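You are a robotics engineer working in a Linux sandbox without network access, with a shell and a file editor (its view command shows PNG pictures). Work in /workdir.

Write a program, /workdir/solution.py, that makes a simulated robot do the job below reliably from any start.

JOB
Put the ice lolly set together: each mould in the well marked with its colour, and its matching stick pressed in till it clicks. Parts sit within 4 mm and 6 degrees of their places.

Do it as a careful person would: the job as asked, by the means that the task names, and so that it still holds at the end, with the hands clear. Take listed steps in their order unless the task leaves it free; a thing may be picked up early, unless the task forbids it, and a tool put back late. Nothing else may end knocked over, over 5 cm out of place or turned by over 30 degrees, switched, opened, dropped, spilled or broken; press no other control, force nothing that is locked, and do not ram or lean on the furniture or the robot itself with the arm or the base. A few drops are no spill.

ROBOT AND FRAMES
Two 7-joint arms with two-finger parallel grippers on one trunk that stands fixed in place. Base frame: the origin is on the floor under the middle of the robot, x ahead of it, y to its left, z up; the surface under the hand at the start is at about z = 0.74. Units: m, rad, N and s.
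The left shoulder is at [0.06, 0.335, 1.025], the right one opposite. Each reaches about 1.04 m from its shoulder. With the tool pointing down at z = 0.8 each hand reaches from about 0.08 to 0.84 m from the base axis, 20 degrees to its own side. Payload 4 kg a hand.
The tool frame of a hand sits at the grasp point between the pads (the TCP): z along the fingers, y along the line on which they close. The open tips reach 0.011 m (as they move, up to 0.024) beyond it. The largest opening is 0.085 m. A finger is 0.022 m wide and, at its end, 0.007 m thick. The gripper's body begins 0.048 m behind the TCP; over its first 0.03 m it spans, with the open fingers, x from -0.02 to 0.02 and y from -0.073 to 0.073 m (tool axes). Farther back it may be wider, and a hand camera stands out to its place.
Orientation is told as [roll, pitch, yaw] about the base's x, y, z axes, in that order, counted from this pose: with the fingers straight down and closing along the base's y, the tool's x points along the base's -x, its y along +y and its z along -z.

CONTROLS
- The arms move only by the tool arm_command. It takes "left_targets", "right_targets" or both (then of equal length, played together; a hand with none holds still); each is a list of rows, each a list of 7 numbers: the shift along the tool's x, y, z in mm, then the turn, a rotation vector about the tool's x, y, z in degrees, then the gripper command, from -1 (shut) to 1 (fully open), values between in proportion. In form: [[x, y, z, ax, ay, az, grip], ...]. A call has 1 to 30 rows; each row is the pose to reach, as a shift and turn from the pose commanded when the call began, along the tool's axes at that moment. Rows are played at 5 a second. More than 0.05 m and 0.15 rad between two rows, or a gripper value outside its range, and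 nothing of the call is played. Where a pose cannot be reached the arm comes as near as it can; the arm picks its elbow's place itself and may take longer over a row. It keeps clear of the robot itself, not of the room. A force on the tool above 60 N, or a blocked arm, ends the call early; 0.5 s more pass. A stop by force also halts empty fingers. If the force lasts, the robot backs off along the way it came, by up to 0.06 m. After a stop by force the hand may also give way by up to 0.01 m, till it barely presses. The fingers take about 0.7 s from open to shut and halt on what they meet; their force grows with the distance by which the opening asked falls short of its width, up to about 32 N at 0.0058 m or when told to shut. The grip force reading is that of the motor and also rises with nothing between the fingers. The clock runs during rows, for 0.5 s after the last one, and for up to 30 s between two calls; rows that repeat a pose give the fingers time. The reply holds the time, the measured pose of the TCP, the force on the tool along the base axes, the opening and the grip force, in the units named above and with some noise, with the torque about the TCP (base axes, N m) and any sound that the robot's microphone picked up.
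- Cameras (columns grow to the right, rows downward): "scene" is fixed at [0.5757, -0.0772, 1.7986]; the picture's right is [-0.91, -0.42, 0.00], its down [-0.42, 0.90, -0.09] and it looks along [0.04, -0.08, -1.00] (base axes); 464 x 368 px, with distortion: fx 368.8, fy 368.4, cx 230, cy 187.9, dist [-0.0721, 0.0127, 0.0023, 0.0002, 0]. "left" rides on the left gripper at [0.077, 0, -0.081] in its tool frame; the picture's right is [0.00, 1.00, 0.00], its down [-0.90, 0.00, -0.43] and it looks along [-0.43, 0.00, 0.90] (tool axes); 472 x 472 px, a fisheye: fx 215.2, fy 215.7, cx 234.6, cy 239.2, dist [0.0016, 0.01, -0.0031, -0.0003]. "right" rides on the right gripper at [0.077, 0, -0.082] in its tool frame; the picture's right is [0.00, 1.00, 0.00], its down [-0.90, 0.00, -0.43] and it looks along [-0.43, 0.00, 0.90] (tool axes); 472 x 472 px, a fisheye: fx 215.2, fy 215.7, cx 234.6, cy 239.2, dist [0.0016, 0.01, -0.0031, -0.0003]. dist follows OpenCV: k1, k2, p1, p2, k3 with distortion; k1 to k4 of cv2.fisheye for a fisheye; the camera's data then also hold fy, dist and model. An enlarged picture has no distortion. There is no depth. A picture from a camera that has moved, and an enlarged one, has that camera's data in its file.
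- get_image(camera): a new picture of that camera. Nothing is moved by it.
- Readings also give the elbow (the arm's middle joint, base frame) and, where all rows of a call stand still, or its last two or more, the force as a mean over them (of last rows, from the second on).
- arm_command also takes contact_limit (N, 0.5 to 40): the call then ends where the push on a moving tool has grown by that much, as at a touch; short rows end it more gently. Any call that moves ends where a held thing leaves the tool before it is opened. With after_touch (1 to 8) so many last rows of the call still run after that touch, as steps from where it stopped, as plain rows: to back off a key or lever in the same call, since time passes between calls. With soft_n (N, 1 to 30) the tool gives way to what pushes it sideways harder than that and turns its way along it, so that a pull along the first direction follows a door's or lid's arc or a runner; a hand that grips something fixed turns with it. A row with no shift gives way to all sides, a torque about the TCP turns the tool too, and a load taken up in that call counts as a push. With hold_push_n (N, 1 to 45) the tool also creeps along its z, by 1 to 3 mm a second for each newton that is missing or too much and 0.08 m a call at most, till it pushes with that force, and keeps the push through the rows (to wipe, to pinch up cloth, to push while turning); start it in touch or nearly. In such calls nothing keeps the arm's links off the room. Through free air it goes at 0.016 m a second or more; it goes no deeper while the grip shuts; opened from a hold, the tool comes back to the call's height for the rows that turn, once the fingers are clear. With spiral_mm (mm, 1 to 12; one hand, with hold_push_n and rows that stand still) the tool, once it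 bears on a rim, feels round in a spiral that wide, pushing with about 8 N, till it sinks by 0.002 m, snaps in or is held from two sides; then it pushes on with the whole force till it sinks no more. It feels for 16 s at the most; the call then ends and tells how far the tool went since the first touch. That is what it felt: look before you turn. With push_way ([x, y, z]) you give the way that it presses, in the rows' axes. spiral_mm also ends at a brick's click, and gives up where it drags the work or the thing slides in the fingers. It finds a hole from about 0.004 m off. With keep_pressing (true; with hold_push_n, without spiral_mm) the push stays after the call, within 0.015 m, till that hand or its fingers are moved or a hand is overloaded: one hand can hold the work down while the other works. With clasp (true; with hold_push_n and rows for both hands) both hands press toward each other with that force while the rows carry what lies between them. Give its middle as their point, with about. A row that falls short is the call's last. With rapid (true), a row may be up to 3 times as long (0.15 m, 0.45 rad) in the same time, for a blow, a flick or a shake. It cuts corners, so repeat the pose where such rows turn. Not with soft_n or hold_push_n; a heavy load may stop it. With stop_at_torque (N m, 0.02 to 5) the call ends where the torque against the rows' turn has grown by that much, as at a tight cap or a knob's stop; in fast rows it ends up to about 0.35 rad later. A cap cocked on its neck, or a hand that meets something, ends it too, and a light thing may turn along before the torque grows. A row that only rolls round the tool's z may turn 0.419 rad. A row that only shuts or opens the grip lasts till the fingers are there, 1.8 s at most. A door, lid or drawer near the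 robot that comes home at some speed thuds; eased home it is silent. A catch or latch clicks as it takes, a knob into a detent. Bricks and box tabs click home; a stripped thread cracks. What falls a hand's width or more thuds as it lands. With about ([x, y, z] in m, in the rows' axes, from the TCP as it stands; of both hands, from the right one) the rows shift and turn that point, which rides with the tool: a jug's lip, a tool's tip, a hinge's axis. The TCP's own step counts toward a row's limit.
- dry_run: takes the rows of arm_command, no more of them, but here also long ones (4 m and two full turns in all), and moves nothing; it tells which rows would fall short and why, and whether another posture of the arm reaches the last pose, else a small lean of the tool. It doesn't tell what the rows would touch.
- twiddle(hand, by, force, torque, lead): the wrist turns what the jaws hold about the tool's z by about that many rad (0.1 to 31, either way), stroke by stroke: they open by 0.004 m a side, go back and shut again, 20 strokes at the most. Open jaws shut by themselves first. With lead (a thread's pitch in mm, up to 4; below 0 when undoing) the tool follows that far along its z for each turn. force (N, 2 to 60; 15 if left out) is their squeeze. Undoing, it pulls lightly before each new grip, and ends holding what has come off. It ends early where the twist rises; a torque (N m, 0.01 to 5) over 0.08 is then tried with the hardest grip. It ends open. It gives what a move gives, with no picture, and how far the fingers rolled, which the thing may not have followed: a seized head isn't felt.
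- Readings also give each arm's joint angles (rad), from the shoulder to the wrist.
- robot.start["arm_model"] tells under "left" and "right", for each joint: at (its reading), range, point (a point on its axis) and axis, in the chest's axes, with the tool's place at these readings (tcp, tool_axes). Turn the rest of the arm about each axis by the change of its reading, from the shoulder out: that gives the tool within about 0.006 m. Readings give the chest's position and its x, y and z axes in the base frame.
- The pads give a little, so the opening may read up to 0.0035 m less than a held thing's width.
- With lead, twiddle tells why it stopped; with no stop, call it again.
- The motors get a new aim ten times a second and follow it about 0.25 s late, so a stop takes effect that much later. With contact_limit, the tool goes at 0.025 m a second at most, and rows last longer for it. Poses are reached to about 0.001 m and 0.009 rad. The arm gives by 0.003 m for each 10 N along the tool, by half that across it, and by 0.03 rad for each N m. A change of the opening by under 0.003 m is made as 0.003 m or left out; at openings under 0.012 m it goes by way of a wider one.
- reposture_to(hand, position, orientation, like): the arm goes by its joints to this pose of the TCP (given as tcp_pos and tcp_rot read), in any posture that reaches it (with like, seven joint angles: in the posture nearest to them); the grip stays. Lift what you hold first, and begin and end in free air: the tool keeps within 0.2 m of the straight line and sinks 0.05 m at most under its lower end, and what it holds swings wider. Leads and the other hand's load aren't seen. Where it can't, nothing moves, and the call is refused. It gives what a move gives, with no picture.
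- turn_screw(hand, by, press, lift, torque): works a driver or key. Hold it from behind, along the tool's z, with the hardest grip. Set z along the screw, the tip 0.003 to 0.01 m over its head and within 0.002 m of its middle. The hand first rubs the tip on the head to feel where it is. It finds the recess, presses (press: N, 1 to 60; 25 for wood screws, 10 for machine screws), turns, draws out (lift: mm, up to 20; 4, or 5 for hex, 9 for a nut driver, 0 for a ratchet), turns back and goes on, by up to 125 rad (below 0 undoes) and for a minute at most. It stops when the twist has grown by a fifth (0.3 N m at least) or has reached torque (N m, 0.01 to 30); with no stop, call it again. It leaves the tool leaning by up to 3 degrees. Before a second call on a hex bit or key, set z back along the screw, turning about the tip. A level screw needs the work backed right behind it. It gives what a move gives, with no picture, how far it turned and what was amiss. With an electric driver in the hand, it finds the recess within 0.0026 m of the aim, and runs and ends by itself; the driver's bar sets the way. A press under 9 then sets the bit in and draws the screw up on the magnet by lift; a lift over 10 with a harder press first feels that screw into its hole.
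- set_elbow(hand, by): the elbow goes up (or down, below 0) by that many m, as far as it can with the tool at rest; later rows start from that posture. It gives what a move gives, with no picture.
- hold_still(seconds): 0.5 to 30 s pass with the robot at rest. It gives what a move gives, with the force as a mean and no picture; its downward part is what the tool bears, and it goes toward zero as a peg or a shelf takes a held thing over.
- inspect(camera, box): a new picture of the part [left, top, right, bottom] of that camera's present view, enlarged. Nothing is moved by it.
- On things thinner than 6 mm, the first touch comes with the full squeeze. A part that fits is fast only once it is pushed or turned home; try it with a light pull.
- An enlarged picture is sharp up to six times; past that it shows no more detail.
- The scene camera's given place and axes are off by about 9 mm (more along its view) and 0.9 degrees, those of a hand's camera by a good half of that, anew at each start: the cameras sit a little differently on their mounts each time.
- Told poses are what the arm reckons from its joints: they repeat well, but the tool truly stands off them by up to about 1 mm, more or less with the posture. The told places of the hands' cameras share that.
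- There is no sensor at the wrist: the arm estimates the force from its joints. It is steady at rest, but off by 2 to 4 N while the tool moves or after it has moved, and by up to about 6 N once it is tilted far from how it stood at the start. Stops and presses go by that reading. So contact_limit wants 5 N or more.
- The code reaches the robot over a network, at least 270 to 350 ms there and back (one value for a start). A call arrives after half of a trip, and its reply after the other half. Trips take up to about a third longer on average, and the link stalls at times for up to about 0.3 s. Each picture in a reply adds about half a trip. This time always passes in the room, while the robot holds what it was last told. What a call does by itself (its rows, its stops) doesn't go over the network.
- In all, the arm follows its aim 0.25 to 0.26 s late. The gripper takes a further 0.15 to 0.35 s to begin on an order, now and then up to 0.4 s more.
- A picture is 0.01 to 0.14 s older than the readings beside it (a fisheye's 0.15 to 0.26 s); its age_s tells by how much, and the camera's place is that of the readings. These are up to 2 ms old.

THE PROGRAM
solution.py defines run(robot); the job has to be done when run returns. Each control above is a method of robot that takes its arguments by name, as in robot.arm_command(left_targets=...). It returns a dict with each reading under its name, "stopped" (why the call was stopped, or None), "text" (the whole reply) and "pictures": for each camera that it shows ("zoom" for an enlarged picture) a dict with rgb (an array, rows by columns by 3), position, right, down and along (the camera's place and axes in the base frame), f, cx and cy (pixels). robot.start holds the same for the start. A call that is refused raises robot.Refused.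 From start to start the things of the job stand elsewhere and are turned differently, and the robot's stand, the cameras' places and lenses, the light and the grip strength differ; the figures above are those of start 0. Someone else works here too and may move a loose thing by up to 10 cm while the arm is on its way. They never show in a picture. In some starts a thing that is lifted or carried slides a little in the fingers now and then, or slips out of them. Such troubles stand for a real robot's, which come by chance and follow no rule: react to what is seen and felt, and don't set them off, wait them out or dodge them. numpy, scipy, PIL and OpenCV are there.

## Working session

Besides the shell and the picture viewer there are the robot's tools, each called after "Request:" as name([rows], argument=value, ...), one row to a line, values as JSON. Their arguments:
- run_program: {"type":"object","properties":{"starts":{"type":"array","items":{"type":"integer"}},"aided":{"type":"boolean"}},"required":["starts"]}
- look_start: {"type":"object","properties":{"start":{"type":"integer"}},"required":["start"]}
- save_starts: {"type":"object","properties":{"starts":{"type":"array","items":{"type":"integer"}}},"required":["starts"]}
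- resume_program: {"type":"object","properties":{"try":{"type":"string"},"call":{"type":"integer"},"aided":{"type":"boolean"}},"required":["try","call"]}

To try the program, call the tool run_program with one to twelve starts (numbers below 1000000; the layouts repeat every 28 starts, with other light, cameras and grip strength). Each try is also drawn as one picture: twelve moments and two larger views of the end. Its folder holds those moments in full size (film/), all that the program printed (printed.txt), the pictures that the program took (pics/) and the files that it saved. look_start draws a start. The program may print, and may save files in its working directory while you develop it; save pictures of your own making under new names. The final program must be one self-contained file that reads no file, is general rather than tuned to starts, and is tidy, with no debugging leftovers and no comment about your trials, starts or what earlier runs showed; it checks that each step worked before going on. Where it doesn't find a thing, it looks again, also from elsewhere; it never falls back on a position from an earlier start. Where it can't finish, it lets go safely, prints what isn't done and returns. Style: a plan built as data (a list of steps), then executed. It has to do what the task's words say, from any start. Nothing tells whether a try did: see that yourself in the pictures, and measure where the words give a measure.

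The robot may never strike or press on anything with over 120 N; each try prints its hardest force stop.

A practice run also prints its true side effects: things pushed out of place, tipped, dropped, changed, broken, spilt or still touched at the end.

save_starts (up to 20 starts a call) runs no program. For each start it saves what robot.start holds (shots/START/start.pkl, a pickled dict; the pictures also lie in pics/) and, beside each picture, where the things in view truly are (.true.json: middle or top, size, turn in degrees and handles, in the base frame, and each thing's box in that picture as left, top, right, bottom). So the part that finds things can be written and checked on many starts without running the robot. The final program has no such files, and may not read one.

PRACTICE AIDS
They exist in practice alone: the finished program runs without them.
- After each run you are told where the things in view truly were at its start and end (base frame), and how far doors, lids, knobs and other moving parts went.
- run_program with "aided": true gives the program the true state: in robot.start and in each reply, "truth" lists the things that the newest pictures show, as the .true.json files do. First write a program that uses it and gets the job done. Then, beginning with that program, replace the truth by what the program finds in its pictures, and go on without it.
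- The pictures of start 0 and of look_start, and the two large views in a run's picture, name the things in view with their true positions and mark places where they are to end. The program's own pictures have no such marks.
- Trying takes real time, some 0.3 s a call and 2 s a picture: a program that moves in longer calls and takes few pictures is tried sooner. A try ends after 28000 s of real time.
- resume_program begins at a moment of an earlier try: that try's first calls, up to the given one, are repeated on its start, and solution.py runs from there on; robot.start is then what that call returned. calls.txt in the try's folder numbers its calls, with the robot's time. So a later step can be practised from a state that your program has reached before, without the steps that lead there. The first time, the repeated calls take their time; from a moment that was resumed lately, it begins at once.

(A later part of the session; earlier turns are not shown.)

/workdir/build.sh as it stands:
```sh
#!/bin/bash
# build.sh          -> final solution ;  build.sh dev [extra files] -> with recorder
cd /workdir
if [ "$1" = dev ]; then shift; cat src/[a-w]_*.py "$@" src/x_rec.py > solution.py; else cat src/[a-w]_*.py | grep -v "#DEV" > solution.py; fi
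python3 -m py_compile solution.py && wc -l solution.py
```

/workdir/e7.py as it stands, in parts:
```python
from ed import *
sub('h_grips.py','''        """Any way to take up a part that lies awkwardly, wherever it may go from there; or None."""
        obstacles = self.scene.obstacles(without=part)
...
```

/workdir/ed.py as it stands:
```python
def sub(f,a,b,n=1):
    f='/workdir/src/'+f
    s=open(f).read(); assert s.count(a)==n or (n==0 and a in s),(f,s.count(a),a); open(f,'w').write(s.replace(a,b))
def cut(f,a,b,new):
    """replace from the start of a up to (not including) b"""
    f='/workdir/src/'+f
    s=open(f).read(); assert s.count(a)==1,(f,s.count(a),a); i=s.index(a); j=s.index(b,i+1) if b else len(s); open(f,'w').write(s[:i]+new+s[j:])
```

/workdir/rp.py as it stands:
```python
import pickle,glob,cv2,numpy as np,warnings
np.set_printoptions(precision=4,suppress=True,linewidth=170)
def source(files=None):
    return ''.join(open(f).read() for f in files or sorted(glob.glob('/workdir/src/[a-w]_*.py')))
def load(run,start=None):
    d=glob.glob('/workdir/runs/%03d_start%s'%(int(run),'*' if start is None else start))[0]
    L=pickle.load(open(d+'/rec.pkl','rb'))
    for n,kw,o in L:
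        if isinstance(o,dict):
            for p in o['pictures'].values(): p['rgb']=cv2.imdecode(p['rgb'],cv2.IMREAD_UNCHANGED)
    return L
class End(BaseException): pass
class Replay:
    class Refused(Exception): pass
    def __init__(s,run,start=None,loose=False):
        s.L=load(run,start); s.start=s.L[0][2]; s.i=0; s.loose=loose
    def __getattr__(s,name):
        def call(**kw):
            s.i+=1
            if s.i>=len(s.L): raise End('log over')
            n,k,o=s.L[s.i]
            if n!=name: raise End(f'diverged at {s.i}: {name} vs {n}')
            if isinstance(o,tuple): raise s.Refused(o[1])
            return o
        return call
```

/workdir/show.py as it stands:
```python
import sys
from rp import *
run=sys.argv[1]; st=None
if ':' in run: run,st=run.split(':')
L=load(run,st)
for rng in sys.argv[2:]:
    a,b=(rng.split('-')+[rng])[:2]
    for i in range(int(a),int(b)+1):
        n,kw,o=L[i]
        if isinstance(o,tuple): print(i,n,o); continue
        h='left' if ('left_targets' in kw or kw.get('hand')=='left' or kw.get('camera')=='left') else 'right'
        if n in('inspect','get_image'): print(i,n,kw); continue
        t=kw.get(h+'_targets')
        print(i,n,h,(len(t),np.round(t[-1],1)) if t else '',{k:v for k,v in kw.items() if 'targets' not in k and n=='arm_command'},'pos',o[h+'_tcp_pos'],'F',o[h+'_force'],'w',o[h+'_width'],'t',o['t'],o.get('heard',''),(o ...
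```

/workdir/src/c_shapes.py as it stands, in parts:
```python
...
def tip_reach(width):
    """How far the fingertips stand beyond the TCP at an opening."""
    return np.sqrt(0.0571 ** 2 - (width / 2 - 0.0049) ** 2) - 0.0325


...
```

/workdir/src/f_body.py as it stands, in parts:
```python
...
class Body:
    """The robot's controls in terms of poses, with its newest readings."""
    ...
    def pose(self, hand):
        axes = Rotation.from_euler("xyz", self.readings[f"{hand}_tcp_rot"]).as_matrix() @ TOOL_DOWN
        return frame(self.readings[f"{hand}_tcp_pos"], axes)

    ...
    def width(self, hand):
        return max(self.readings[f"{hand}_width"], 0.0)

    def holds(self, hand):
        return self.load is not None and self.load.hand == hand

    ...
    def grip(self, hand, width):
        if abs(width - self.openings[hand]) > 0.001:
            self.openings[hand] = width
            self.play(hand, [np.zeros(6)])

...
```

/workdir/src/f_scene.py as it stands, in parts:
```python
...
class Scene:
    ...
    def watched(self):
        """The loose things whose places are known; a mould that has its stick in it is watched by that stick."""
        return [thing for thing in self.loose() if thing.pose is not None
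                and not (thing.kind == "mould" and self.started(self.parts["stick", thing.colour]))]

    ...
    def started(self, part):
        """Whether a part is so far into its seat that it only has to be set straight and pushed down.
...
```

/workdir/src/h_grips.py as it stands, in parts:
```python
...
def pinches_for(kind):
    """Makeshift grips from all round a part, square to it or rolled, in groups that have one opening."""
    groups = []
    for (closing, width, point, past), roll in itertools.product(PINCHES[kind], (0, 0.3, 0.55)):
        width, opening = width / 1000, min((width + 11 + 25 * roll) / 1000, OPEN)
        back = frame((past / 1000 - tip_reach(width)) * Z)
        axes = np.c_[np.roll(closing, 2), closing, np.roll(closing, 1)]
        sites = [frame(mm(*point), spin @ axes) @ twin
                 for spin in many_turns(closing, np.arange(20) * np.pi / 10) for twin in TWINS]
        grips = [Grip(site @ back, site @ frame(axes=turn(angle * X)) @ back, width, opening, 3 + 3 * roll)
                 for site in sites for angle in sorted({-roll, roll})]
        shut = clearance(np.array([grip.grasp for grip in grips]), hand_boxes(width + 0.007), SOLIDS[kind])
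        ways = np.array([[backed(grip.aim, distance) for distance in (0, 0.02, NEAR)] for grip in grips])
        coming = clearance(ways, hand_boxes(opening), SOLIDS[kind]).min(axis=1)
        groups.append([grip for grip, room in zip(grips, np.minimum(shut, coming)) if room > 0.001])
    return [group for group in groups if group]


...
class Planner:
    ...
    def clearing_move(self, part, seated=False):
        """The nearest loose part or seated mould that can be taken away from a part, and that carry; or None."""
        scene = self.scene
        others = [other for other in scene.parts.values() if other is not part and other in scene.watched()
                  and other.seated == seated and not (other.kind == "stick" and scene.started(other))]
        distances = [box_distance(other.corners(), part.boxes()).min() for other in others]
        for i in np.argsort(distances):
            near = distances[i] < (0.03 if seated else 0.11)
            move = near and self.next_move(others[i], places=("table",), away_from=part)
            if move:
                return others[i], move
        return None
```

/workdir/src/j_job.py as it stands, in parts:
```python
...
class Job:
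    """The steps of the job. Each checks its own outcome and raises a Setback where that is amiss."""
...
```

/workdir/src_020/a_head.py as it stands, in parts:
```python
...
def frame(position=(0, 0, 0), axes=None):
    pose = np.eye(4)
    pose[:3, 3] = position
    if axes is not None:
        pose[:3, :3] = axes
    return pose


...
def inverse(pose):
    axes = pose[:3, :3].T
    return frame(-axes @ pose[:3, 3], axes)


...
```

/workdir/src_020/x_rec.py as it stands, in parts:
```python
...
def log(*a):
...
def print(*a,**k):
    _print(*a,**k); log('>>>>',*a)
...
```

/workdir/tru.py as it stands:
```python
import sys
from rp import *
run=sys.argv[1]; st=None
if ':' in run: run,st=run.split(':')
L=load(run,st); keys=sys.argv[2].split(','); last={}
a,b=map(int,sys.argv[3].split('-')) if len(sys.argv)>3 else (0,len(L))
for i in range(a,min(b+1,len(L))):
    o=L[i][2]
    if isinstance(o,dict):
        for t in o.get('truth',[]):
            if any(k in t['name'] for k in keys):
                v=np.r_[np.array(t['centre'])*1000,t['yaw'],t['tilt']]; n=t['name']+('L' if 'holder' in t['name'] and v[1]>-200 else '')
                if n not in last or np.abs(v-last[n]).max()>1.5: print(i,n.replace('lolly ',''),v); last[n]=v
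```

```bash
cd /workdir && python3 - <<'EOF'
from ed import *
sub('h_grips.py','''        others = [other for other in scene.parts.values() if other is not part and other in scene.watched()
                  and other.seated == seated and not (other.kind == "stick" and scene.started(other))]
''','''        others = [other for other in scene.parts.values() if other is not part and other in scene.watched()]
        if seated:
            others = [other for other in others if other.seated and other.kind == "mould" and other.colour != part.colour]
        else:
            others = [other for other in others if not scene.started(other)]
''')
sub('h_grips.py','opening, 3 + 3 * roll)','opening, cost)')
sub('h_grips.py','''        back = frame((past / 1000 - tip_reach(width)) * Z)
        axes = np.c_''','''        back, cost = frame((past / 1000 - tip_reach(width)) * Z), 3 + 3 * roll + 2 * (width < 0.006)
        axes = np.c_''')
EOF
python3 show.py 021:339683 190-203 | cut -c1-190; python3 tru.py 021:339683 "stand,purple lolly mould" 120-215; grep -n "^\[\(19[0-9]\|20[0-9]\|21[0-9]\)\]" runs/021_start339683/log.txt | cut -c1-170
```

```text
190 arm_command right (5, array([-13.1,   0.2, -57.4,   0. ,   0. ,   0. ,   0.4])) {} pos [0.7098, -0.5201, 0.9269] F [1.3, -2.0, -1.0] w 0.0605 t 501.2  
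191 inspect {'camera': 'right', 'box': [182, 153, 282, 253]}
192 arm_command right (1, array([ 0.,  0.,  0.,  0.,  0.,  0., -1.])) {} pos [0.7097, -0.5202, 0.9267] F [1.3, -1.7, -1.1] w 0.0 t 504.0  
193 arm_command right (19, array([ 277.5,   85.6, -164.2,    5.4,   35.3,   76.5,   -1. ])) {} pos [0.7937, -0.1991, 0.9609] F [1.5, -0.3, -0.5] w 0.0 t 508.7  
194 arm_command right (6, array([-23.6,   0. ,  76.8,   0.1,  -0.1,   0.1,  -1. ])) {} pos [0.7943, -0.1998, 0.8802] F [0.2, 0.0, -0.1] w 0.0 t 510.7  
195 get_image {'camera': 'right'}
196 arm_command right (7, array([-32.7,  -0.9, 104.6,   0.1,  -0.1,   0.1,  -1. ])) {'contact_limit': 7} pos [0.7937, -0.1988, 0.7706] F [1.5, -0.5, 1.4] w 0.0 t 517.0  
197 arm_command right (5, array([-57.1,   0.4, -17.8,   0.1,  -0.1,   0.1,  -1. ])) {'contact_limit': 7} pos [0.7357, -0.214, 0.7712] F [2.3, -0.6, 1.1] w 0.0 t 520.6  
198 arm_command right (7, array([  42.1,   -0.5, -102.1,    0. ,    0. ,    0. ,   -1. ])) {} pos [0.7461, -0.2118, 0.881] F [0.6, 0.0, 0.8] w 0.0 t 522.9  
199 arm_command right (1, array([0., 0., 0., 0., 0., 0., 1.])) {} pos [0.746, -0.2118, 0.8809] F [0.7, -0.1, 0.9] w 0.0853 t 524.9  
200 arm_command right (4, array([ 12.2,   0.1, -39.4,   0.1,   0.1,   0. ,   1. ])) {} pos [0.7461, -0.2116, 0.9223] F [0.4, -1.6, 0.6] w 0.0853 t 526.6  
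201 arm_command right (3, array([-47.4,   5.7, -37.9,   1.6,  -5.7,  -7.3,   1. ])) {} pos [0.6924, -0.2322, 0.9443] F [2.2, 0.2, 0.4] w 0.0853 t 528.0  
202 arm_command right (3, array([ 0.8, -0.1, -0.1, -0.1, -0.1, -0.3,  1. ])) {} pos [0.6936, -0.231, 0.944] F [1.4, -0.7, 0.3] w 0.0853 t 529.5  
203 get_image {'camera': 'right'}
120 stand [773. -38. 760.  82.   0.]
120 purple mould [ 731. -511.  782.   62.    0.]
125 purple mould [ 731. -512.  832.   62.    1.]
127 purple mould [ 731. -512.  912.   62.    1.]
128 purple mould [ 739. -236.  904.   72.    1.]
129 purple mould [ 749. -195.  774.  170.   50.]
130 purple mould [ 743. -215.  751.  166.   87.]
196 stand [825. -24. 760.  82.   0.]
197 purple mould [ 702. -214.  751.  176.   87.]
33:[191] measure yellow mould seen 0.22 agree 1.00 bare 0.00 d [ 1.2  0.9 -0.1] r [-0.1 -0.1 -0.1]
34:[191] PUSH purple mould right [ 0.74394774 -0.21260794  0.74984097] [ 0.79403919 -0.19918598  0.77060005] [ 0.73608364 -0.21471512  0.77060005]
35:[212] stand seen 1.34 agree 0.91 bare 0.04 d [52.6 13.2  0.6] r [ 0.  -0.  -0.3] 3
36:[212] MOVE purple mould False right 48/-90 table [ 0.495 -0.3  ] 5.2967 555.3000
37:[219] measure purple mould seen 0.25 agree 1.00 bare 0.00 d [-0.8 -0.7 -0.3] r [-1.7 -0.7  0. ]
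```

```bash
cd /workdir && cat > hook2.py <<'EOF'


import random
_rng=random.Random(0); _drops=[0]
TIME_LIMIT=3800
_init=Job.__init__
def _i(s,robot):
    _rng.seed(str(robot.start['left_tcp_pos'])+str(robot.start['pictures']['left']['rgb'].sum())); _init(s,robot); s.body.job=s
Job.__init__=_i
_follow=Body.follow
def _f(s,hand,poses):
    if s.holds(hand) and _drops[0]<3 and s.job.scene.stand.pose is not None:
        c=s.job.scene.stand.pose[:2,3]; near=[i for i,p in enumerate(poses) if np.linalg.norm((p@inverse(s.load.grip.grasp))[:2,3]-c)<0.15]
        if near and _rng.random()<(0.45 if s.load.part.kind=='stick' else 0.12):
            k=_rng.choice(near+near[-1:])+1; _follow(s,hand,poses[:k]); _drops[0]+=1
            load,s.load=s.load,None; log('HOOK drop',load.part,s.pose(hand)[:3,3])
            s.grip(hand,s.width(hand)+0.015); s.load=load; s.grip(hand,0)
    return _follow(s,hand,poses)
Body.follow=_f
EOF
./build.sh dev hook2.py; rm -rf src_022; cp -r src src_022; cat ck.py | head -30; python3 -c "
import random; random.seed(22); print([28*random.randrange(2000,35000)+l for l in random.sample(range(28),12)])"
```

```text
2223 solution.py
"""ck.py RUN: events of each start"""
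import sys,glob,re
for d in sorted(glob.glob('runs/%03d_start*'%int(sys.argv[1]))):
    if len(sys.argv)>2 and d.split('start')[1] not in sys.argv[2:]: continue
    print('==',d[5:],'L%d'%(int(d.split('start')[1])%28))
    for l in open(d+'/log.txt'):
        if re.search('>>>>|HOOK|PUSH',l) and 'All moulds' not in l: print('  ',l.rstrip().replace('>>>> ','')[:150])
[147116, 642187, 384692, 845087, 144886, 95121, 540375, 626100, 829483, 404882, 387294, 260716]
```

Request:
run_program(starts=[147116,642187,384692,845087,144886,95121,540375,626100,829483,404882,387294,260716], aided=true)

```text
start 147116: the program ran to its end; ended at 2377 s after 1046 calls; force stops 0; side effects: none; picture: runs/022_start147116/film.png
truly, at the start (base frame, m): lolly stand middle [0.713, -0.163, 0.76], turned -175.0 degrees; red lolly mould middle [0.429, -0.31, 0.782], turned 25.0 degrees; orange lolly mould middle [0.622, -0.356, 0.782], turned -44.0 degrees; yellow lolly mould middle [0.455, -0.108, 0.782], turned -171.0 degrees; green lolly mould middle [0.528, -0.293, 0.782], turned 17.0 degrees; blue lolly mould middle [0.392, -0.1, 0.782], turned 109.0 degrees; purple lolly mould middle [0.498, -0.515, 0.782], turned -154.0 degrees; red lolly stick middle [0.761, -0.601, 0.76], turned 163.0 degrees; orange lolly stick middle [0.738, 0.324, 0.76], turned 119.0 degrees; yellow lolly stick middle [0.396, 0.049, 0.76], turned 89.0 degrees; green lolly stick middle [0.422, -0.482, 0.76], turned -1.0 degrees; blue lolly stick middle [0.744, -0.348, 0.76], turned 109.0 degrees; purple lolly stick middle [0.395, 0.186, 0.76], turned -103.0 degrees; stick holder middle [0.543, 0.306, 0.772], turned -106.0 degrees; stick holder middle [0.56, -0.63, 0.772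], turned -90.0 degrees
truly, at the end (base frame, m): lolly stand middle [0.715, -0.163, 0.76], turned -175.0 degrees; red lolly mould middle [0.787, -0.126, 0.786], turned -174.0 degrees; orange lolly mould middle [0.712, -0.134, 0.786], turned 5.0 degrees; yellow lolly mould middle [0.638, -0.14, 0.786], turned -174.0 degrees; green lolly mould middle [0.793, -0.192, 0.786], turned 5.0 degrees; blue lolly mould middle [0.718, -0.198, 0.786], turned -175.0 degrees; purple lolly mould middle [0.644, -0.206, 0.786], turned -175.0 degrees; red lolly stick middle [0.788, -0.126, 0.819], turned 6.0 degrees; orange lolly stick middle [0.713, -0.134, 0.819], turned 5.0 degrees; yellow lolly stick middle [0.638, -0.14, 0.819], turned 6.0 degrees; green lolly stick middle [0.794, -0.192, 0.819], turned -175.0 degrees; blue lolly stick middle [0.719, -0.198, 0.819], turned 5.0 degrees; purple lolly stick middle [0.644, -0.206, 0.819], turned -173.0 degrees; stick holder middle [0.56, -0.63, 0.772], turned -90.0 degrees
seat mould orange: the orange mould slipped out of the fingers
seat stick blue: the blue stick slipped out of the fingers
seat stick blue: the blue stick slipped out of the fingers
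seat stick blue: the blue stick slipped out of the fingers
seat stick blue: the orange mould is not where it was
seat stick green: the green stick slipped out of the fingers
seat stick green: the green stick slipped out of the fingers
seat stick green: the orange mould is not where it was
seat stick orange: the orange stick slipped out of the fingers
seat stick red: the red stick slipped out of the fingers
All moulds are in their wells, and all sticks clicked in.
calls 1047 cpu 107

start 642187: the program ran to its end; ended at 1794 s after 802 calls; force stops 0; side effects: none; picture: runs/022_start642187/film.png
truly, at the start (base frame, m): lolly stand middle [0.598, -0.138, 0.76], turned -89.0 degrees; red lolly mould middle [0.44, -0.203, 0.782], turned -52.0 degrees; orange lolly mould middle [0.465, -0.124, 0.782], turned 121.0 degrees; yellow lolly mould middle [0.441, -0.319, 0.782], turned -54.0 degrees; green lolly mould middle [0.358, 0.056, 0.782], turned -47.0 degrees; blue lolly mould middle [0.735, -0.205, 0.782], turned -118.0 degrees; purple lolly mould middle [0.617, -0.316, 0.782], turned -110.0 degrees; red lolly stick middle [0.792, -0.556, 0.76], turned 179.0 degrees; orange lolly stick middle [0.809, 0.323, 0.76], turned 30.0 degrees; yellow lolly stick middle [0.498, 0.065, 0.76], turned 15.0 degrees; green lolly stick middle [0.532, -0.403, 0.76], turned 88.0 degrees; blue lolly stick middle [0.659, -0.489, 0.76], turned -59.0 degrees; purple lolly stick middle [0.609, 0.178, 0.76], turned 101.0 degrees; stick holder middle [0.61, -0.58, 0.772], turned -90.0 degrees; stick holder middle [0.693, 0.334, 0.772], turned -122.0 degrees
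truly, at the end (base frame, m): lolly stand middle [0.6, -0.138, 0.76], turned -89.0 degrees; red lolly mould middle [0.568, -0.064, 0.786], turned -89.0 degrees; orange lolly mould middle [0.571, -0.14, 0.786], turned 92.0 degrees; yellow lolly mould middle [0.572, -0.213, 0.786], turned -88.0 degrees; green lolly mould middle [0.635, -0.062, 0.786], turned -89.0 degrees; blue lolly mould middle [0.636, -0.138, 0.786], turned -89.0 degrees; purple lolly mould middle [0.638, -0.213, 0.786], turned 92.0 degrees; red lolly stick middle [0.568, -0.063, 0.819], turned 91.0 degrees; orange lolly stick middle [0.571, -0.14, 0.819], turned 92.0 degrees; yellow lolly stick middle [0.572, -0.214, 0.819], turned 92.0 degrees; green lolly stick middle [0.635, -0.061, 0.819], turned -88.0 degrees; blue lolly stick middle [0.636, -0.139, 0.819], turned 91.0 degrees; purple lolly stick middle [0.638, -0.213, 0.819], turned 92.0 degrees; stick holder middle [0.61, -0.58, 0.772], turned -90.0 degrees
seat mould purple: the purple mould slipped out of the fingers
seat stick green: the green stick slipped out of the fingers
seat stick orange: the orange stick slipped out of the fingers
All moulds are in their wells, and all sticks clicked in.
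calls 803 cpu 61

start 384692: the program ran to its end; ended at 1773 s after 797 calls; force stops 0; side effects: none; picture: runs/022_start384692/film.png
truly, at the start (base frame, m): lolly stand middle [0.467, -0.156, 0.76], turned 154.0 degrees; red lolly mould middle [0.377, 0.015, 0.782], turned 57.0 degrees; orange lolly mould middle [0.784, -0.23, 0.782], turned 145.0 degrees; yellow lolly mould middle [0.684, -0.009, 0.782], turned 162.0 degrees; green lolly mould middle [0.517, 0.14, 0.782], turned -79.0 degrees; blue lolly mould middle [0.597, 0.041, 0.782], turned 44.0 degrees; purple lolly mould middle [0.713, -0.201, 0.782], turned -49.0 degrees; red lolly stick middle [0.777, -0.39, 0.76], turned 77.0 degrees; orange lolly stick middle [0.784, 0.192, 0.76], turned -88.0 degrees; yellow lolly stick middle [0.822, 0.02, 0.76], turned 164.0 degrees; green lolly stick middle [0.516, -0.467, 0.76], turned 170.0 degrees; blue lolly stick middle [0.62, -0.358, 0.76], turned 45.0 degrees; purple lolly stick middle [0.63, 0.175, 0.76], turned -173.0 degrees; stick holder middle [0.66, 0.3, 0.772], turned -90.0 degrees
truly, at the end (base frame, m): lolly stand middle [0.468, -0.156, 0.76], turned 154.0 degrees; red lolly mould middle [0.548, -0.162, 0.786], turned -27.0 degrees; orange lolly mould middle [0.481, -0.13, 0.786], turned 154.0 degrees; yellow lolly mould middle [0.414, -0.096, 0.786], turned -26.0 degrees; green lolly mould middle [0.52, -0.221, 0.786], turned 154.0 degrees; blue lolly mould middle [0.452, -0.188, 0.786], turned 154.0 degrees; purple lolly mould middle [0.385, -0.156, 0.786], turned 154.0 degrees; red lolly stick middle [0.549, -0.162, 0.819], turned -27.0 degrees; orange lolly stick middle [0.482, -0.13, 0.819],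 turned -27.0 degrees; yellow lolly stick middle [0.414, -0.096, 0.819], turned -26.0 degrees; green lolly stick middle [0.52, -0.221, 0.819], turned 154.0 degrees; blue lolly stick middle [0.452, -0.188, 0.819], turned -26.0 degrees; purple lolly stick middle [0.385, -0.156, 0.819], turned -27.0 degrees
seat mould blue: the blue mould slipped out of the fingers
seat mould blue: the blue mould slipped out of the fingers
seat mould blue: the blue mould slipped out of the fingers
All moulds are in their wells, and all sticks clicked in.
calls 798 cpu 58

start 845087: the program ran to its end; ended at 1490 s after 692 calls; force stops 0; side effects: none; picture: runs/022_start845087/film.png
truly, at the start (base frame, m): lolly stand middle [0.423, -0.109, 0.76], turned -120.0 degrees; red lolly mould middle [0.707, -0.025, 0.782], turned -153.0 degrees; orange lolly mould middle [0.334, -0.394, 0.782], turned -104.0 degrees; yellow lolly mould middle [0.508, 0.071, 0.782], turned 104.0 degrees; green lolly mould middle [0.62, -0.018, 0.782], turned 25.0 degrees; blue lolly mould middle [0.713, 0.265, 0.782], turned 88.0 degrees; purple lolly mould middle [0.466, -0.298, 0.782], turned -98.0 degrees; red lolly stick middle [0.707, -0.264, 0.76], turned 31.0 degrees; orange lolly stick middle [0.611, 0.186, 0.76], turned -84.0 degrees; yellow lolly stick middle [0.566, 0.302, 0.8], turned -113.0 degrees; green lolly stick middle [0.42, -0.535, 0.76], turned -154.0 degrees; blue lolly stick middle [0.566, -0.35, 0.76], turned -105.0 degrees; purple lolly stick middle [0.556, 0.461, 0.76], turned -48.0 degrees; stick holder middle [0.573, 0.341, 0.772], turned -89.0 degrees; leaflet middle [0.906, -0.084, 0.873], turned -93.0 degrees
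truly, at the end (base frame, m): lolly stand middle [0.423, -0.11, 0.76], turned -120.0 degrees; red lolly mould middle [0.433, -0.03, 0.786], turned 60.0 degrees; orange lolly mould middle [0.396, -0.095, 0.786], turned -120.0 degrees; yellow lolly mould middle [0.359, -0.161, 0.786], turned 60.0 degrees; green lolly mould middle [0.491, -0.063, 0.786], turned -120.0 degrees; blue lolly mould middle [0.454, -0.128, 0.786], turned 60.0 degrees; purple lolly mould middle [0.416, -0.193, 0.786], turned -120.0 degrees; red lolly stick middle [0.434, -0.03, 0.819], turned 60.0 degrees; orange lolly stick middle [0.397, -0.095, 0.819], turned 60.0 degrees; yellow lolly stick middle [0.359, -0.161, 0.819], turned -120.0 degrees; green lolly stick middle [0.491, -0.064, 0.819], turned 60.0 degrees; blue lolly stick middle [0.454, -0.128, 0.819], turned 61.0 degrees; purple lolly stick middle [0.416, -0.193, 0.819], turned 61.0 degrees; stick holder middle [0.56, -0.53, 0.772], turned -90.0 degrees
seat mould purple: the purple mould slipped out of the fingers
seat mould orange: the orange mould slipped out of the fingers
seat stick blue: the blue stick slipped out of the fingers
All moulds are in their wells, and all sticks clicked in.
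calls 693 cpu 45

start 144886: the program ran to its end; ended at 1699 s after 739 calls; force stops 0; side effects: none; picture: runs/022_start144886/film.png
truly, at the start (base frame, m): lolly stand middle [0.669, -0.172, 0.76], turned -76.0 degrees; red lolly mould middle [0.428, -0.155, 0.782], turned -139.0 degrees; orange lolly mould middle [0.755, -0.547, 0.782], turned 127.0 degrees; yellow lolly mould middle [0.451, -0.429, 0.782], turned -106.0 degrees; green lolly mould middle [0.728, -0.362, 0.782], turned 32.0 degrees; blue lolly mould middle [0.584, 0.09, 0.782], turned -178.0 degrees; purple lolly mould middle [0.376, -0.492, 0.782], turned 112.0 degrees; red lolly stick middle [0.588, -0.454, 0.76], turned -74.0 degrees; orange lolly stick middle [0.76, 0.049, 0.76], turned 27.0 degrees; yellow lolly stick middle [0.416, -0.058, 0.76], turned -83.0 degrees; green lolly stick middle [0.486, -0.606, 0.8], turned 53.0 degrees; blue lolly stick middle [0.813, -0.682, 0.76], turned 109.0 degrees; purple lolly stick middle [0.446, 0.252, 0.76], turned 162.0 degrees; stick holder middle [0.584, -0.608, 0.772], turned -84.0 degrees; stick holder middle [0.61, 0.25, 0.772], turned -90.0 degrees
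truly, at the end (base frame, m): lolly stand middle [0.666, -0.172, 0.76], turned -75.0 degrees; red lolly mould middle [0.617, -0.109, 0.786], turned -75.0 degrees; orange lolly mould middle [0.637, -0.18, 0.786], turned 105.0 degrees; yellow lolly mould middle [0.657, -0.253, 0.786], turned -75.0 degrees; green lolly mould middle [0.681, -0.09, 0.786], turned 105.0 degrees; blue lolly mould middle [0.701, -0.163, 0.786], turned 105.0 degrees; purple lolly mould middle [0.721, -0.235, 0.786], turned -75.0 degrees; red lolly stick middle [0.617, -0.109, 0.819], turned 106.0 degrees; orange lolly stick middle [0.637, -0.18, 0.819], turned 106.0 degrees; yellow lolly stick middle [0.657, -0.253, 0.819], turned 105.0 degrees; green lolly stick middle [0.681, -0.09, 0.819], turned 106.0 degrees; blue lolly stick middle [0.701, -0.163, 0.819], turned 105.0 degrees; purple lolly stick middle [0.721, -0.235, 0.819], turned 106.0 degrees; stick holder middle [0.584, -0.608, 0.772], turned -84.0 degrees
seat mould yellow: the yellow mould slipped out of the fingers
seat stick purple: the purple stick slipped out of the fingers
seat stick purple: the purple stick slipped out of the fingers
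All moulds are in their wells, and all sticks clicked in.
calls 740 cpu 68

start 95121: the program ran to its end; ended at 1845 s after 809 calls; force stops 0; side effects: none; picture: runs/022_start95121/film.png
truly, at the start (base frame, m): lolly stand middle [0.607, -0.112, 0.76], turned -99.0 degrees; red lolly mould middle [0.472, 0.201, 0.782], turned -129.0 degrees; orange lolly mould middle [0.548, -0.292, 0.782], turned -169.0 degrees; yellow lolly mould middle [0.735, -0.29, 0.782], turned 148.0 degrees; green lolly mould middle [0.423, -0.059, 0.782], turned 33.0 degrees; blue lolly mould middle [0.44, 0.012, 0.782], turned 90.0 degrees; purple lolly mould middle [0.752, -0.545, 0.782], turned -28.0 degrees; red lolly stick middle [0.362, -0.441, 0.76], turned -74.0 degrees; orange lolly stick middle [0.48, 0.101, 0.76], turned -95.0 degrees; yellow lolly stick middle [0.726, 0.227, 0.76], turned -176.0 degrees; green lolly stick middle [0.494, -0.605, 0.759], turned -137.0 degrees; blue lolly stick middle [0.594, -0.397, 0.76], turned 46.0 degrees; purple lolly stick middle [0.587, 0.426, 0.76], turned 152.0 degrees; stick holder middle [0.56, -0.53, 0.772], turned -90.0 degrees; stick holder middle [0.533, 0.345, 0.772], turned -95.0 degrees; leaflet middle [0.917, -0.139, 0.873], turned -83.0 degrees
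truly, at the end (base frame, m): lolly stand middle [0.607, -0.114, 0.76], turned -99.0 degrees; red lolly mould middle [0.59, -0.035, 0.786], turned -99.0 degrees; orange lolly mould middle [0.578, -0.108, 0.786], turned -99.0 degrees; yellow lolly mould middle [0.567, -0.184, 0.786], turned 81.0 degrees; green lolly mould middle [0.655, -0.046, 0.786], turned 81.0 degrees; blue lolly mould middle [0.643, -0.119, 0.786], turned 80.0 degrees; purple lolly mould middle [0.631, -0.194, 0.786], turned 81.0 degrees; red lolly stick middle [0.59, -0.035, 0.819], turned -100.0 degrees; orange lolly stick middle [0.578, -0.109, 0.819], turned 81.0 degrees; yellow lolly stick middle [0.567, -0.184, 0.819], turned 81.0 degrees; green lolly stick middle [0.655, -0.045, 0.819], turned 81.0 degrees; blue lolly stick middle [0.644, -0.118, 0.819], turned -99.0 degrees; purple lolly stick middle [0.631, -0.194, 0.819], turned 81.0 degrees; stick holder middle [0.56, -0.53, 0.772], turned -90.0 degrees
seat stick purple: the purple stick slipped out of the fingers
seat stick purple: the purple stick slipped out of the fingers
seat stick blue: the blue stick slipped out of the fingers
seat stick green: the green stick slipped out of the fingers
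seat stick yellow: the yellow mould is not in its well
seat stick red: the red stick slipped out of the fingers
All moulds are in their wells, and all sticks clicked in.
calls 810 cpu 63

start 540375: the program ran to its end; ended at 4418 s after 1703 calls; force stops 0; side effects: none; picture: runs/022_start540375/film.png
truly, at the start (base frame, m): lolly stand middle [0.724, -0.343, 0.76], turned -4.0 degrees; red lolly mould middle [0.553, -0.219, 0.782], turned -65.0 degrees; orange lolly mould middle [0.546, -0.474, 0.782], turned -178.0 degrees; yellow lolly mould middle [0.691, -0.146, 0.782], turned 126.0 degrees; green lolly mould middle [0.525, -0.289, 0.782], turned -98.0 degrees; blue lolly mould middle [0.411, -0.366, 0.782], turned -4.0 degrees; purple lolly mould middle [0.555, -0.402, 0.782], turned -10.0 degrees; red lolly stick middle [0.682, -0.523, 0.76], turned 111.0 degrees; orange lolly stick middle [0.677, -0.031, 0.76], turned 27.0 degrees; yellow lolly stick middle [0.35, 0.168, 0.76], turned -8.0 degrees; green lolly stick middle [0.365, -0.549, 0.76], turned -109.0 degrees; blue lolly stick middle [0.586, -0.823, 0.76], turned 33.0 degrees; purple lolly stick middle [0.791, 0.187, 0.76], turned -69.0 degrees; stick holder middle [0.56, 0.2, 0.772], turned -90.0 degrees; stick holder middle [0.56, -0.68, 0.772], turned -90.0 degrees
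truly, at the end (base frame, m): lolly stand middle [0.669, -0.347, 0.76], turned 6.0 degrees; red lolly mould middle [0.598, -0.384, 0.786], turned 6.0 degrees; orange lolly mould middle [0.673, -0.377, 0.786], turned -174.0 degrees; yellow lolly mould middle [0.747, -0.369, 0.786], turned -174.0 degrees; green lolly mould middle [0.592, -0.318, 0.786], turned 6.0 degrees; blue lolly mould middle [0.667, -0.311, 0.786], turned -174.0 degrees; purple lolly mould middle [0.74, -0.137, 0.782], turned -146.0 degrees; red lolly stick middle [0.599, -0.384, 0.819], turned -174.0 degrees; orange lolly stick middle [0.674, -0.377, 0.819], turned 6.0 degrees; yellow lolly stick middle [0.747, -0.368, 0.819], turned -174.0 degrees; green lolly stick middle [0.593, -0.318, 0.819], turned 6.0 degrees; blue lolly stick middle [0.667, -0.311, 0.819], turned 6.0 degrees; purple lolly stick middle [0.738, -0.136, 0.83], turned -89.0 degrees; stick holder middle [0.56, -0.68, 0.772], turned -90.0 degrees
seat stick purple: the purple stick slipped out of the fingers
seat stick purple: the purple stick is not where it was
seat stick purple: the purple stick is not to be seen where it was
seat stick purple: the purple stick is not to be seen where it was
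seat stick purple: the purple stick is not to be seen where it was
seat stick purple: the purple stick is not to be seen where it was
seat stick purple: the purple stick slipped out of the fingers
seat stick purple: the purple mould is not in its well
seat stick yellow: the yellow stick slipped out of the fingers
seat mould purple: the purple mould is not to be seen where it was
seat mould purple: the purple mould is not where it was
seat mould purple: the purple stick is not where it was
seat mould purple: the purple mould is not to be seen where it was
Not in place: purple mould, purple stick.
calls 1704 cpu 167

start 626100: the program ran to its end; ended at 1424 s after 642 calls; force stops 0; side effects: none; picture: runs/022_start626100/film.png
truly, at the start (base frame, m): lolly stand middle [0.562, -0.228, 0.76], turned -2.0 degrees; red lolly mould middle [0.502, 0.026, 0.782], turned 106.0 degrees; orange lolly mould middle [0.466, -0.349, 0.782], turned -54.0 degrees; yellow lolly mould middle [0.458, -0.56, 0.782], turned 178.0 degrees; green lolly mould middle [0.684, -0.029, 0.782], turned 72.0 degrees; blue lolly mould middle [0.36, 0.041, 0.782], turned -21.0 degrees; purple lolly mould middle [0.356, -0.591, 0.782], turned 83.0 degrees; red lolly stick middle [0.476, -0.466, 0.76], turned 117.0 degrees; orange lolly stick middle [0.501, 0.12, 0.76], turned -104.0 degrees; yellow lolly stick middle [0.362, -0.144, 0.76], turned 146.0 degrees; green lolly stick middle [0.752, -0.553, 0.76], turned 134.0 degrees; blue lolly stick middle [0.599, -0.492, 0.76], turned 63.0 degrees; purple lolly stick middle [0.742, 0.086, 0.76], turned 114.0 degrees; stick holder middle [0.56, -0.68, 0.772], turned -90.0 degrees; stick holder middle [0.56, 0.2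, 0.772], turned -90.0 degrees
truly, at the end (base frame, m): lolly stand middle [0.563, -0.229, 0.76], turned -2.0 degrees; red lolly mould middle [0.486, -0.256, 0.786], turned 178.0 degrees; orange lolly mould middle [0.562, -0.26, 0.786], turned -2.0 degrees; yellow lolly mould middle [0.638, -0.262, 0.786], turned 178.0 degrees; green lolly mould middle [0.49, -0.19, 0.786], turned -2.0 degrees; blue lolly mould middle [0.565, -0.194, 0.786], turned 178.0 degrees; purple lolly mould middle [0.64, -0.197, 0.786], turned -2.0 degrees; red lolly stick middle [0.487, -0.256, 0.819], turned 178.0 degrees; orange lolly stick middle [0.563, -0.26, 0.819], turned -2.0 degrees; yellow lolly stick middle [0.638, -0.262, 0.819], turned -2.0 degrees; green lolly stick middle [0.49, -0.19, 0.819], turned -2.0 degrees; blue lolly stick middle [0.566, -0.194, 0.819], turned -2.0 degrees; purple lolly stick middle [0.641, -0.197, 0.819], turned -2.0 degrees; stick holder middle [0.56, -0.68, 0.772], turned -90.0 degrees
seat mould red: the red mould slipped out of the fingers
All moulds are in their wells, and all sticks clicked in.
calls 643 cpu 47

start 829483: the program ran to its end; ended at 1448 s after 645 calls; force stops 0; side effects: none; picture: runs/022_start829483/film.png
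truly, at the start (base frame, m): lolly stand middle [0.561, 0.006, 0.76], turned 179.0 degrees; red lolly mould middle [0.457, -0.182, 0.782], turned 129.0 degrees; orange lolly mould middle [0.623, -0.327, 0.782], turned -66.0 degrees; yellow lolly mould middle [0.441, -0.409, 0.782], turned 156.0 degrees; green lolly mould middle [0.749, 0.113, 0.782], turned 22.0 degrees; blue lolly mould middle [0.423, 0.236, 0.782], turned -72.0 degrees; purple lolly mould middle [0.388, -0.291, 0.782], turned 147.0 degrees; red lolly stick middle [0.573, -0.207, 0.76], turned -100.0 degrees; orange lolly stick middle [0.798, 0.422, 0.76], turned 78.0 degrees; yellow lolly stick middle [0.598, 0.151, 0.76], turned -22.0 degrees; green lolly stick middle [0.622, -0.498, 0.8], turned 5.0 degrees; blue lolly stick middle [0.8, -0.234, 0.76], turned -170.0 degrees; purple lolly stick middle [0.495, 0.508, 0.76], turned -145.0 degrees; stick holder middle [0.61, 0.4, 0.772], turned -90.0 degrees; stick holder middle [0.651, -0.464, 0.772], turned -91.0 degrees
truly, at the end (base frame, m): lolly stand middle [0.562, 0.006, 0.76], turned 179.0 degrees; red lolly mould middle [0.639, 0.034, 0.786], turned -1.0 degrees; orange lolly mould middle [0.563, 0.037, 0.786], turned -1.0 degrees; yellow lolly mould middle [0.489, 0.038, 0.786], turned -1.0 degrees; green lolly mould middle [0.637, -0.031, 0.786], turned -3.0 degrees; blue lolly mould middle [0.562, -0.03, 0.786], turned 179.0 degrees; purple lolly mould middle [0.486, -0.027, 0.786], turned 179.0 degrees; red lolly stick middle [0.639, 0.034, 0.819], turned -1.0 degrees; orange lolly stick middle [0.563, 0.037, 0.819], turned -1.0 degrees; yellow lolly stick middle [0.489, 0.038, 0.819], turned -1.0 degrees; green lolly stick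 middle [0.637, -0.031, 0.819], turned 179.0 degrees; blue lolly stick middle [0.562, -0.03, 0.819], turned 179.0 degrees; purple lolly stick middle [0.486, -0.027, 0.819], turned -1.0 degrees
seat mould blue: the blue mould slipped out of the fingers
seat mould orange: the orange mould slipped out of the fingers
seat stick green: the green stick slipped out of the fingers
All moulds are in their wells, and all sticks clicked in.
calls 646 cpu 46

start 404882: the program ran to its end; ended at 1809 s after 821 calls; force stops 0; side effects: none; picture: runs/022_start404882/film.png
truly, at the start (base frame, m): lolly stand middle [0.675, 0.011, 0.76], turned 13.0 degrees; red lolly mould middle [0.602, -0.189, 0.782], turned -83.0 degrees; orange lolly mould middle [0.835, -0.175, 0.782], turned -99.0 degrees; yellow lolly mould middle [0.531, -0.213, 0.782], turned 16.0 degrees; green lolly mould middle [0.634, 0.317, 0.782], turned -26.0 degrees; blue lolly mould middle [0.518, -0.147, 0.782], turned -46.0 degrees; purple lolly mould middle [0.574, -0.33, 0.782], turned 102.0 degrees; red lolly stick middle [0.833, -0.353, 0.76], turned -157.0 degrees; orange lolly stick middle [0.703, 0.246, 0.76], turned -88.0 degrees; yellow lolly stick middle [0.427, 0.343, 0.76], turned -44.0 degrees; green lolly stick middle [0.462, -0.311, 0.76], turned -172.0 degrees; blue lolly stick middle [0.676, -0.307, 0.76], turned 39.0 degrees; purple lolly stick middle [0.411, 0.183, 0.76], turned -161.0 degrees; stick holder middle [0.61, 0.4, 0.772], turned -90.0 degrees
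truly, at the end (base frame, m): lolly stand middle [0.677, 0.011, 0.76], turned 13.0 degrees; red lolly mould middle [0.611, -0.034, 0.786], turned -167.0 degrees; orange lolly mould middle [0.684, -0.018, 0.786], turned 13.0 degrees; yellow lolly mould middle [0.757, -0.001, 0.786], turned 13.0 degrees; green lolly mould middle [0.597, 0.03, 0.786], turned -167.0 degrees; blue lolly mould middle [0.67, 0.046, 0.786], turned 12.0 degrees; purple lolly mould middle [0.743, 0.063, 0.786], turned 13.0 degrees; red lolly stick middle [0.612, -0.034, 0.819], turned -167.0 degrees; orange lolly stick middle [0.685, -0.018, 0.819], turned 13.0 degrees; yellow lolly stick middle [0.758, -0.001, 0.819], turned 14.0 degrees; green lolly stick middle [0.597, 0.03, 0.819], turned 13.0 degrees; blue lolly stick middle [0.67, 0.046, 0.819], turned 12.0 degrees; purple lolly stick middle [0.743, 0.063, 0.819], turned 13.0 degrees; stick holder middle [0.61, -0.48, 0.772], turned -90.0 degrees
seat mould blue: the blue mould slipped out of the fingers
seat mould green: the green mould slipped out of the fingers
seat mould yellow: the yellow mould slipped out of the fingers
All moulds are in their wells, and all sticks clicked in.
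calls 822 cpu 61

start 387294: the program ran to its end; ended at 2093 s after 890 calls; force stops 0; side effects: none; picture: runs/022_start387294/film.png
truly, at the start (base frame, m): lolly stand middle [0.705, -0.087, 0.76], turned -34.0 degrees; red lolly mould middle [0.507, 0.088, 0.782], turned -126.0 degrees; orange lolly mould middle [0.581, -0.272, 0.782], turned 65.0 degrees; yellow lolly mould middle [0.603, -0.39, 0.782], turned 111.0 degrees; green lolly mould middle [0.446, 0.189, 0.782], turned 124.0 degrees; blue lolly mould middle [0.811, 0.282, 0.782], turned 7.0 degrees; purple lolly mould middle [0.471, -0.07, 0.782], turned -99.0 degrees; red lolly stick middle [0.722, -0.328, 0.76], turned 6.0 degrees; orange lolly stick middle [0.545, 0.221, 0.76], turned -122.0 degrees; yellow lolly stick middle [0.743, 0.432, 0.76], turned 111.0 degrees; green lolly stick middle [0.488, -0.23, 0.76], turned 130.0 degrees; blue lolly stick middle [0.451, -0.576, 0.76], turned 58.0 degrees; purple lolly stick middle [0.795, 0.141, 0.76], turned -125.0 degrees; stick holder middle [0.66, 0.35, 0.772], turned -90.0 degrees
truly, at the end (base frame, m): lolly stand middle [0.706, -0.087, 0.76], turned -33.0 degrees; red lolly mould middle [0.627, -0.071, 0.786], turned -34.0 degrees; orange lolly mould middle [0.69, -0.112, 0.786], turned -33.0 degrees; yellow lolly mould middle [0.752, -0.153, 0.786], turned 147.0 degrees; green lolly mould middle [0.662, -0.015, 0.786], turned -33.0 degrees; blue lolly mould middle [0.726, -0.056, 0.786], turned -33.0 degrees; purple lolly mould middle [0.789, -0.098, 0.786], turned -33.0 degrees; red lolly stick middle [0.627, -0.071, 0.819], turned 147.0 degrees; orange lolly stick middle [0.69, -0.112, 0.819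], turned 147.0 degrees; yellow lolly stick middle [0.753, -0.153, 0.819], turned 147.0 degrees; green lolly stick middle [0.663, -0.015, 0.819], turned 147.0 degrees; blue lolly stick middle [0.726, -0.056, 0.819], turned 146.0 degrees; purple lolly stick middle [0.789, -0.098, 0.819], turned 147.0 degrees
seat mould red: the red mould slipped out of the fingers
seat stick blue: the blue stick slipped out of the fingers
seat stick blue: the blue stick slipped out of the fingers
seat stick green: the green mould is not in its well
All moulds are in their wells, and all sticks clicked in.
calls 891 cpu 67

start 260716: the program ran to its end; ended at 1634 s after 744 calls; force stops 0; side effects: none; picture: runs/022_start260716/film.png
truly, at the start (base frame, m): lolly stand middle [0.559, -0.091, 0.76], turned -89.0 degrees; red lolly mould middle [0.755, 0.047, 0.782], turned 133.0 degrees; orange lolly mould middle [0.318, -0.399, 0.782], turned 12.0 degrees; yellow lolly mould middle [0.674, -0.053, 0.782], turned 58.0 degrees; green lolly mould middle [0.486, 0.087, 0.782], turned -7.0 degrees; blue lolly mould middle [0.388, 0.218, 0.782], turned -23.0 degrees; purple lolly mould middle [0.401, -0.184, 0.782], turned -99.0 degrees; red lolly stick middle [0.371, -0.28, 0.76], turned -72.0 degrees; orange lolly stick middle [0.579, 0.159, 0.76], turned -104.0 degrees; yellow lolly stick middle [0.555, 0.472, 0.76], turned -149.0 degrees; green lolly stick middle [0.652, -0.288, 0.76], turned 93.0 degrees; blue lolly stick middle [0.422, -0.403, 0.76], turned -90.0 degrees; purple lolly stick middle [0.42, 0.368, 0.76], turned 148.0 degrees; stick holder middle [0.56, 0.35, 0.772], turned -90.0 degrees
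truly, at the end (base frame, m): lolly stand middle [0.559, -0.092, 0.76], turned -89.0 degrees; red lolly mould middle [0.529, -0.017, 0.786], turned 91.0 degrees; orange lolly mould middle [0.529, -0.091, 0.786], turned -89.0 degrees; yellow lolly mould middle [0.531, -0.167, 0.786], turned 91.0 degrees; green lolly mould middle [0.595, -0.017, 0.786], turned -89.0 degrees; blue lolly mould middle [0.596, -0.092, 0.786], turned 91.0 degrees; purple lolly mould middle [0.597, -0.166, 0.786], turned -89.0 degrees; red lolly stick middle [0.529, -0.018, 0.819], turned 91.0 degrees; orange lolly stick middle [0.529, -0.091, 0.819], turned 91.0 degrees; yellow lolly stick middle [0.531, -0.167, 0.819], turned -89.0 degrees; green lolly stick middle [0.595, -0.017, 0.819], turned -89.0 degrees; blue lolly stick middle [0.596, -0.092, 0.819], turned 91.0 degrees; purple lolly stick middle [0.597, -0.167, 0.819], turned 91.0 degrees; stick holder middle [0.56, -0.53, 0.772], turned -90.0 degrees
seat stick green: the green stick slipped out of the fingers
seat stick yellow: the yellow stick slipped out of the fingers
seat stick yellow: the yellow stick slipped out of the fingers
All moulds are in their wells, and all sticks clicked in.
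calls 745 cpu 58
```

```bash
cd /workdir; python3 ck.py 22 540375; python3 tru.py 022:540375 "stand,purple" 300-1700 | head -70; grep -n "MOVE purple\|in mould purple" runs/022_start540375/log.txt | cut -c1-150 | head -50
```

```text
== 022_start540375 L3
   [291] HOOK drop purple stick [ 0.7773 -0.303   0.9747]
   [293] seat stick purple: the purple stick slipped out of the fingers
   [312] seat stick purple: the purple stick is not where it was
   [329] seat stick purple: the purple stick is not to be seen where it was
   [356] seat stick purple: the purple stick is not to be seen where it was
   [381] seat stick purple: the purple stick is not to be seen where it was
   [411] seat stick purple: the purple stick is not to be seen where it was
   [444] HOOK drop purple stick [ 0.7197 -0.2451  0.9037]
   [446] seat stick purple: the purple stick slipped out of the fingers
   [621] seat stick purple: the purple mould is not in its well
   [776] HOOK drop yellow stick [ 0.7258 -0.3863  1.0129]
   [778] seat stick yellow: the yellow stick slipped out of the fingers
   [1425] seat mould purple: the purple mould is not to be seen where it was
   [1447] seat mould purple: the purple mould is not where it was
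   [1467] seat mould purple: the purple stick is not where it was
   [1699] seat mould purple: the purple mould is not to be seen where it was
   [1703] Not in place: purple mould, purple stick.
300 stand [ 724. -344.  760.   -4.    0.]
300 purple mould [ 802. -313.  786.   -4.    0.]
300 purple stick [ 802. -315.  835.   49.    4.]
442 purple mould [ 802. -313.  836.   -5.    0.]
442 purple stick [ 801. -315.  885.   49.    4.]
444 stand [ 669. -346.  760.    5.    0.]
444 purple mould [ 708. -270.  839.   21.   27.]
444 purple stick [ 723. -254.  883.   79.   26.]
445 purple mould [ 680. -199.  771.   16.   84.]
445 purple stick [ 664. -155.  779.   27.   78.]
446 purple mould [ 634. -146.  759.   92.   86.]
446 purple stick [ 586. -150.  766.  101.   80.]
1384 purple mould [ 634. -145.  808.   93.   88.]
1384 purple stick [ 587. -150.  814.  100.   81.]
1386 purple mould [ 634. -145.  888.   93.   88.]
1386 purple stick [ 587. -150.  894.  100.   82.]
1387 purple mould [ 562. -169.  880.  120.   87.]
1387 purple stick [ 521. -193.  886.  130.   80.]
1388 purple mould [ 562. -168.  800.  120.   88.]
1388 purple stick [ 520. -191.  806.  129.   81.]
1391 purple mould [ 561. -169.  759.  120.   83.]
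1391 purple stick [ 520. -192.  769.  135.   76.]
1392 purple mould [ 561. -169.  756.  120.   81.]
1392 purple stick [ 521. -192.  769.  137.   73.]
1411 purple mould [ 563. -168.  757.  122.   79.]
1411 purple stick [ 521. -189.  769.  139.   73.]
1412 purple mould [ 562. -167.  803.  122.   79.]
1412 purple stick [ 520. -188.  815.  139.   74.]
1414 purple mould [ 562. -167.  882.  122.   79.]
1414 purple stick [ 520. -187.  894.  139.   74.]
1415 purple mould [ 738. -140.  913. -150.    2.]
1415 purple stick [ 733. -139.  961.  -93.    9.]
1416 purple mould [ 738. -139.  832. -150.    2.]
1416 purple stick [ 733. -138.  880.  -93.    9.]
1419 purple mould [ 739. -139.  791. -150.    1.]
1419 purple stick [ 733. -137.  839.  -93.    9.]
1420 purple mould [ 739. -139.  783. -149.    1.]
1420 purple stick [ 734. -139.  831.  -92.    9.]
1422 purple mould [ 740. -138.  783. -146.    0.]
1422 purple stick [ 738. -136.  830.  -89.    4.]
3:[98] MOVE purple mould False right 26/-25 seat [ 0.8   -0.315] 1.0738 287.6000
8:[118] MOVE purple mould True right 26/-25 seat [ 0.8   -0.315] 1.0738 349.8000
81:[274] MOVE purple stick False right 28/-66 rim [ 0.793 -0.314] 5.0194 604.8000
86:[288] MOVE purple stick True right 28/-66 rim [ 0.793 -0.314] 5.0194 634.1000
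91:[306] in mould purple stick seen 0.48 agree 0.34 bare 0.28 d [-1.6 -0.5 14.9] r [ 0.4 -2.   2.3]
92:[306] MOVE purple stick False right 58/-130 table [ 0.59 -0.14] 9.4332 684.6000
96:[325] in mould purple stick seen 0.57 agree 0.36 bare 0.29 d [-2.5 -0.9 16.5] r [ 0.3 -2.7  3.8]
97:[325] MOVE purple stick False right 58/130 table [0.53 0.07] 9.5846 736.1000
102:[340] MOVE purple stick False left 58/-106 table [0.53 0.07] 11.0850 768.4000
108:[377] in mould purple stick seen 0.57 agree 0.39 bare 0.28 d [-2.2 -0.8 16.5] r [ 0.6 -2.5  3.2]
109:[377] MOVE purple stick False right 58/106 table [ 0.47 -0.17] 11.2258 877.3000
114:[395] MOVE purple stick False left 12/-106 table [0.53 0.07] 12.6225 920.0000
120:[431] in mould purple stick seen 0.57 agree 0.37 bare 0.27 d [-2.4 -1.  16.6] r [ 0.7 -2.5  3.4]
121:[431] MOVE purple stick False right 58/-130 table [ 0.5  -0.05] 12.8721 1028.5000
127:[443] MOVE purple stick True right 58/-130 table [ 0.5  -0.05] 12.8721 1057.2000
197:[789] in mould purple stick seen 0.36 agree 0.12 bare 0.88 d [  2.7 -20.9  -1.3] r [11.8  0.7 -0.1]
212:[911] in mould purple stick seen 0.58 agree 0.10 bare 0.85 d [-8.7 19.5 17.1] r [-9.6 -2.3  0.3]
292:[1372] MOVE purple mould False right 44/-90 table [ 0.591 -0.15 ] inf 3483.9000
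297:[1385] MOVE purple mould True right 44/-90 table [ 0.525 -0.19 ] 50.0322 3511.2000
302:[1396] MOVE purple mould False left 50/-36 table [ 0.74 -0.14] 6.8538 3531.2000
307:[1413] MOVE purple mould True left 50/-36 table [ 0.74 -0.14] 6.8538 3580.2000
314:[1437] MOVE purple mould False right 26/12 seat [ 0.741 -0.304] 3.5525 3632.0000
318:[1456] MOVE purple mould False left 49/-54skew table [ 0.74  -0.137] inf 3686.9000
330:[1692] MOVE purple mould False right 26/12 seat [ 0.74  -0.304] 3.9244 4384.5000
```

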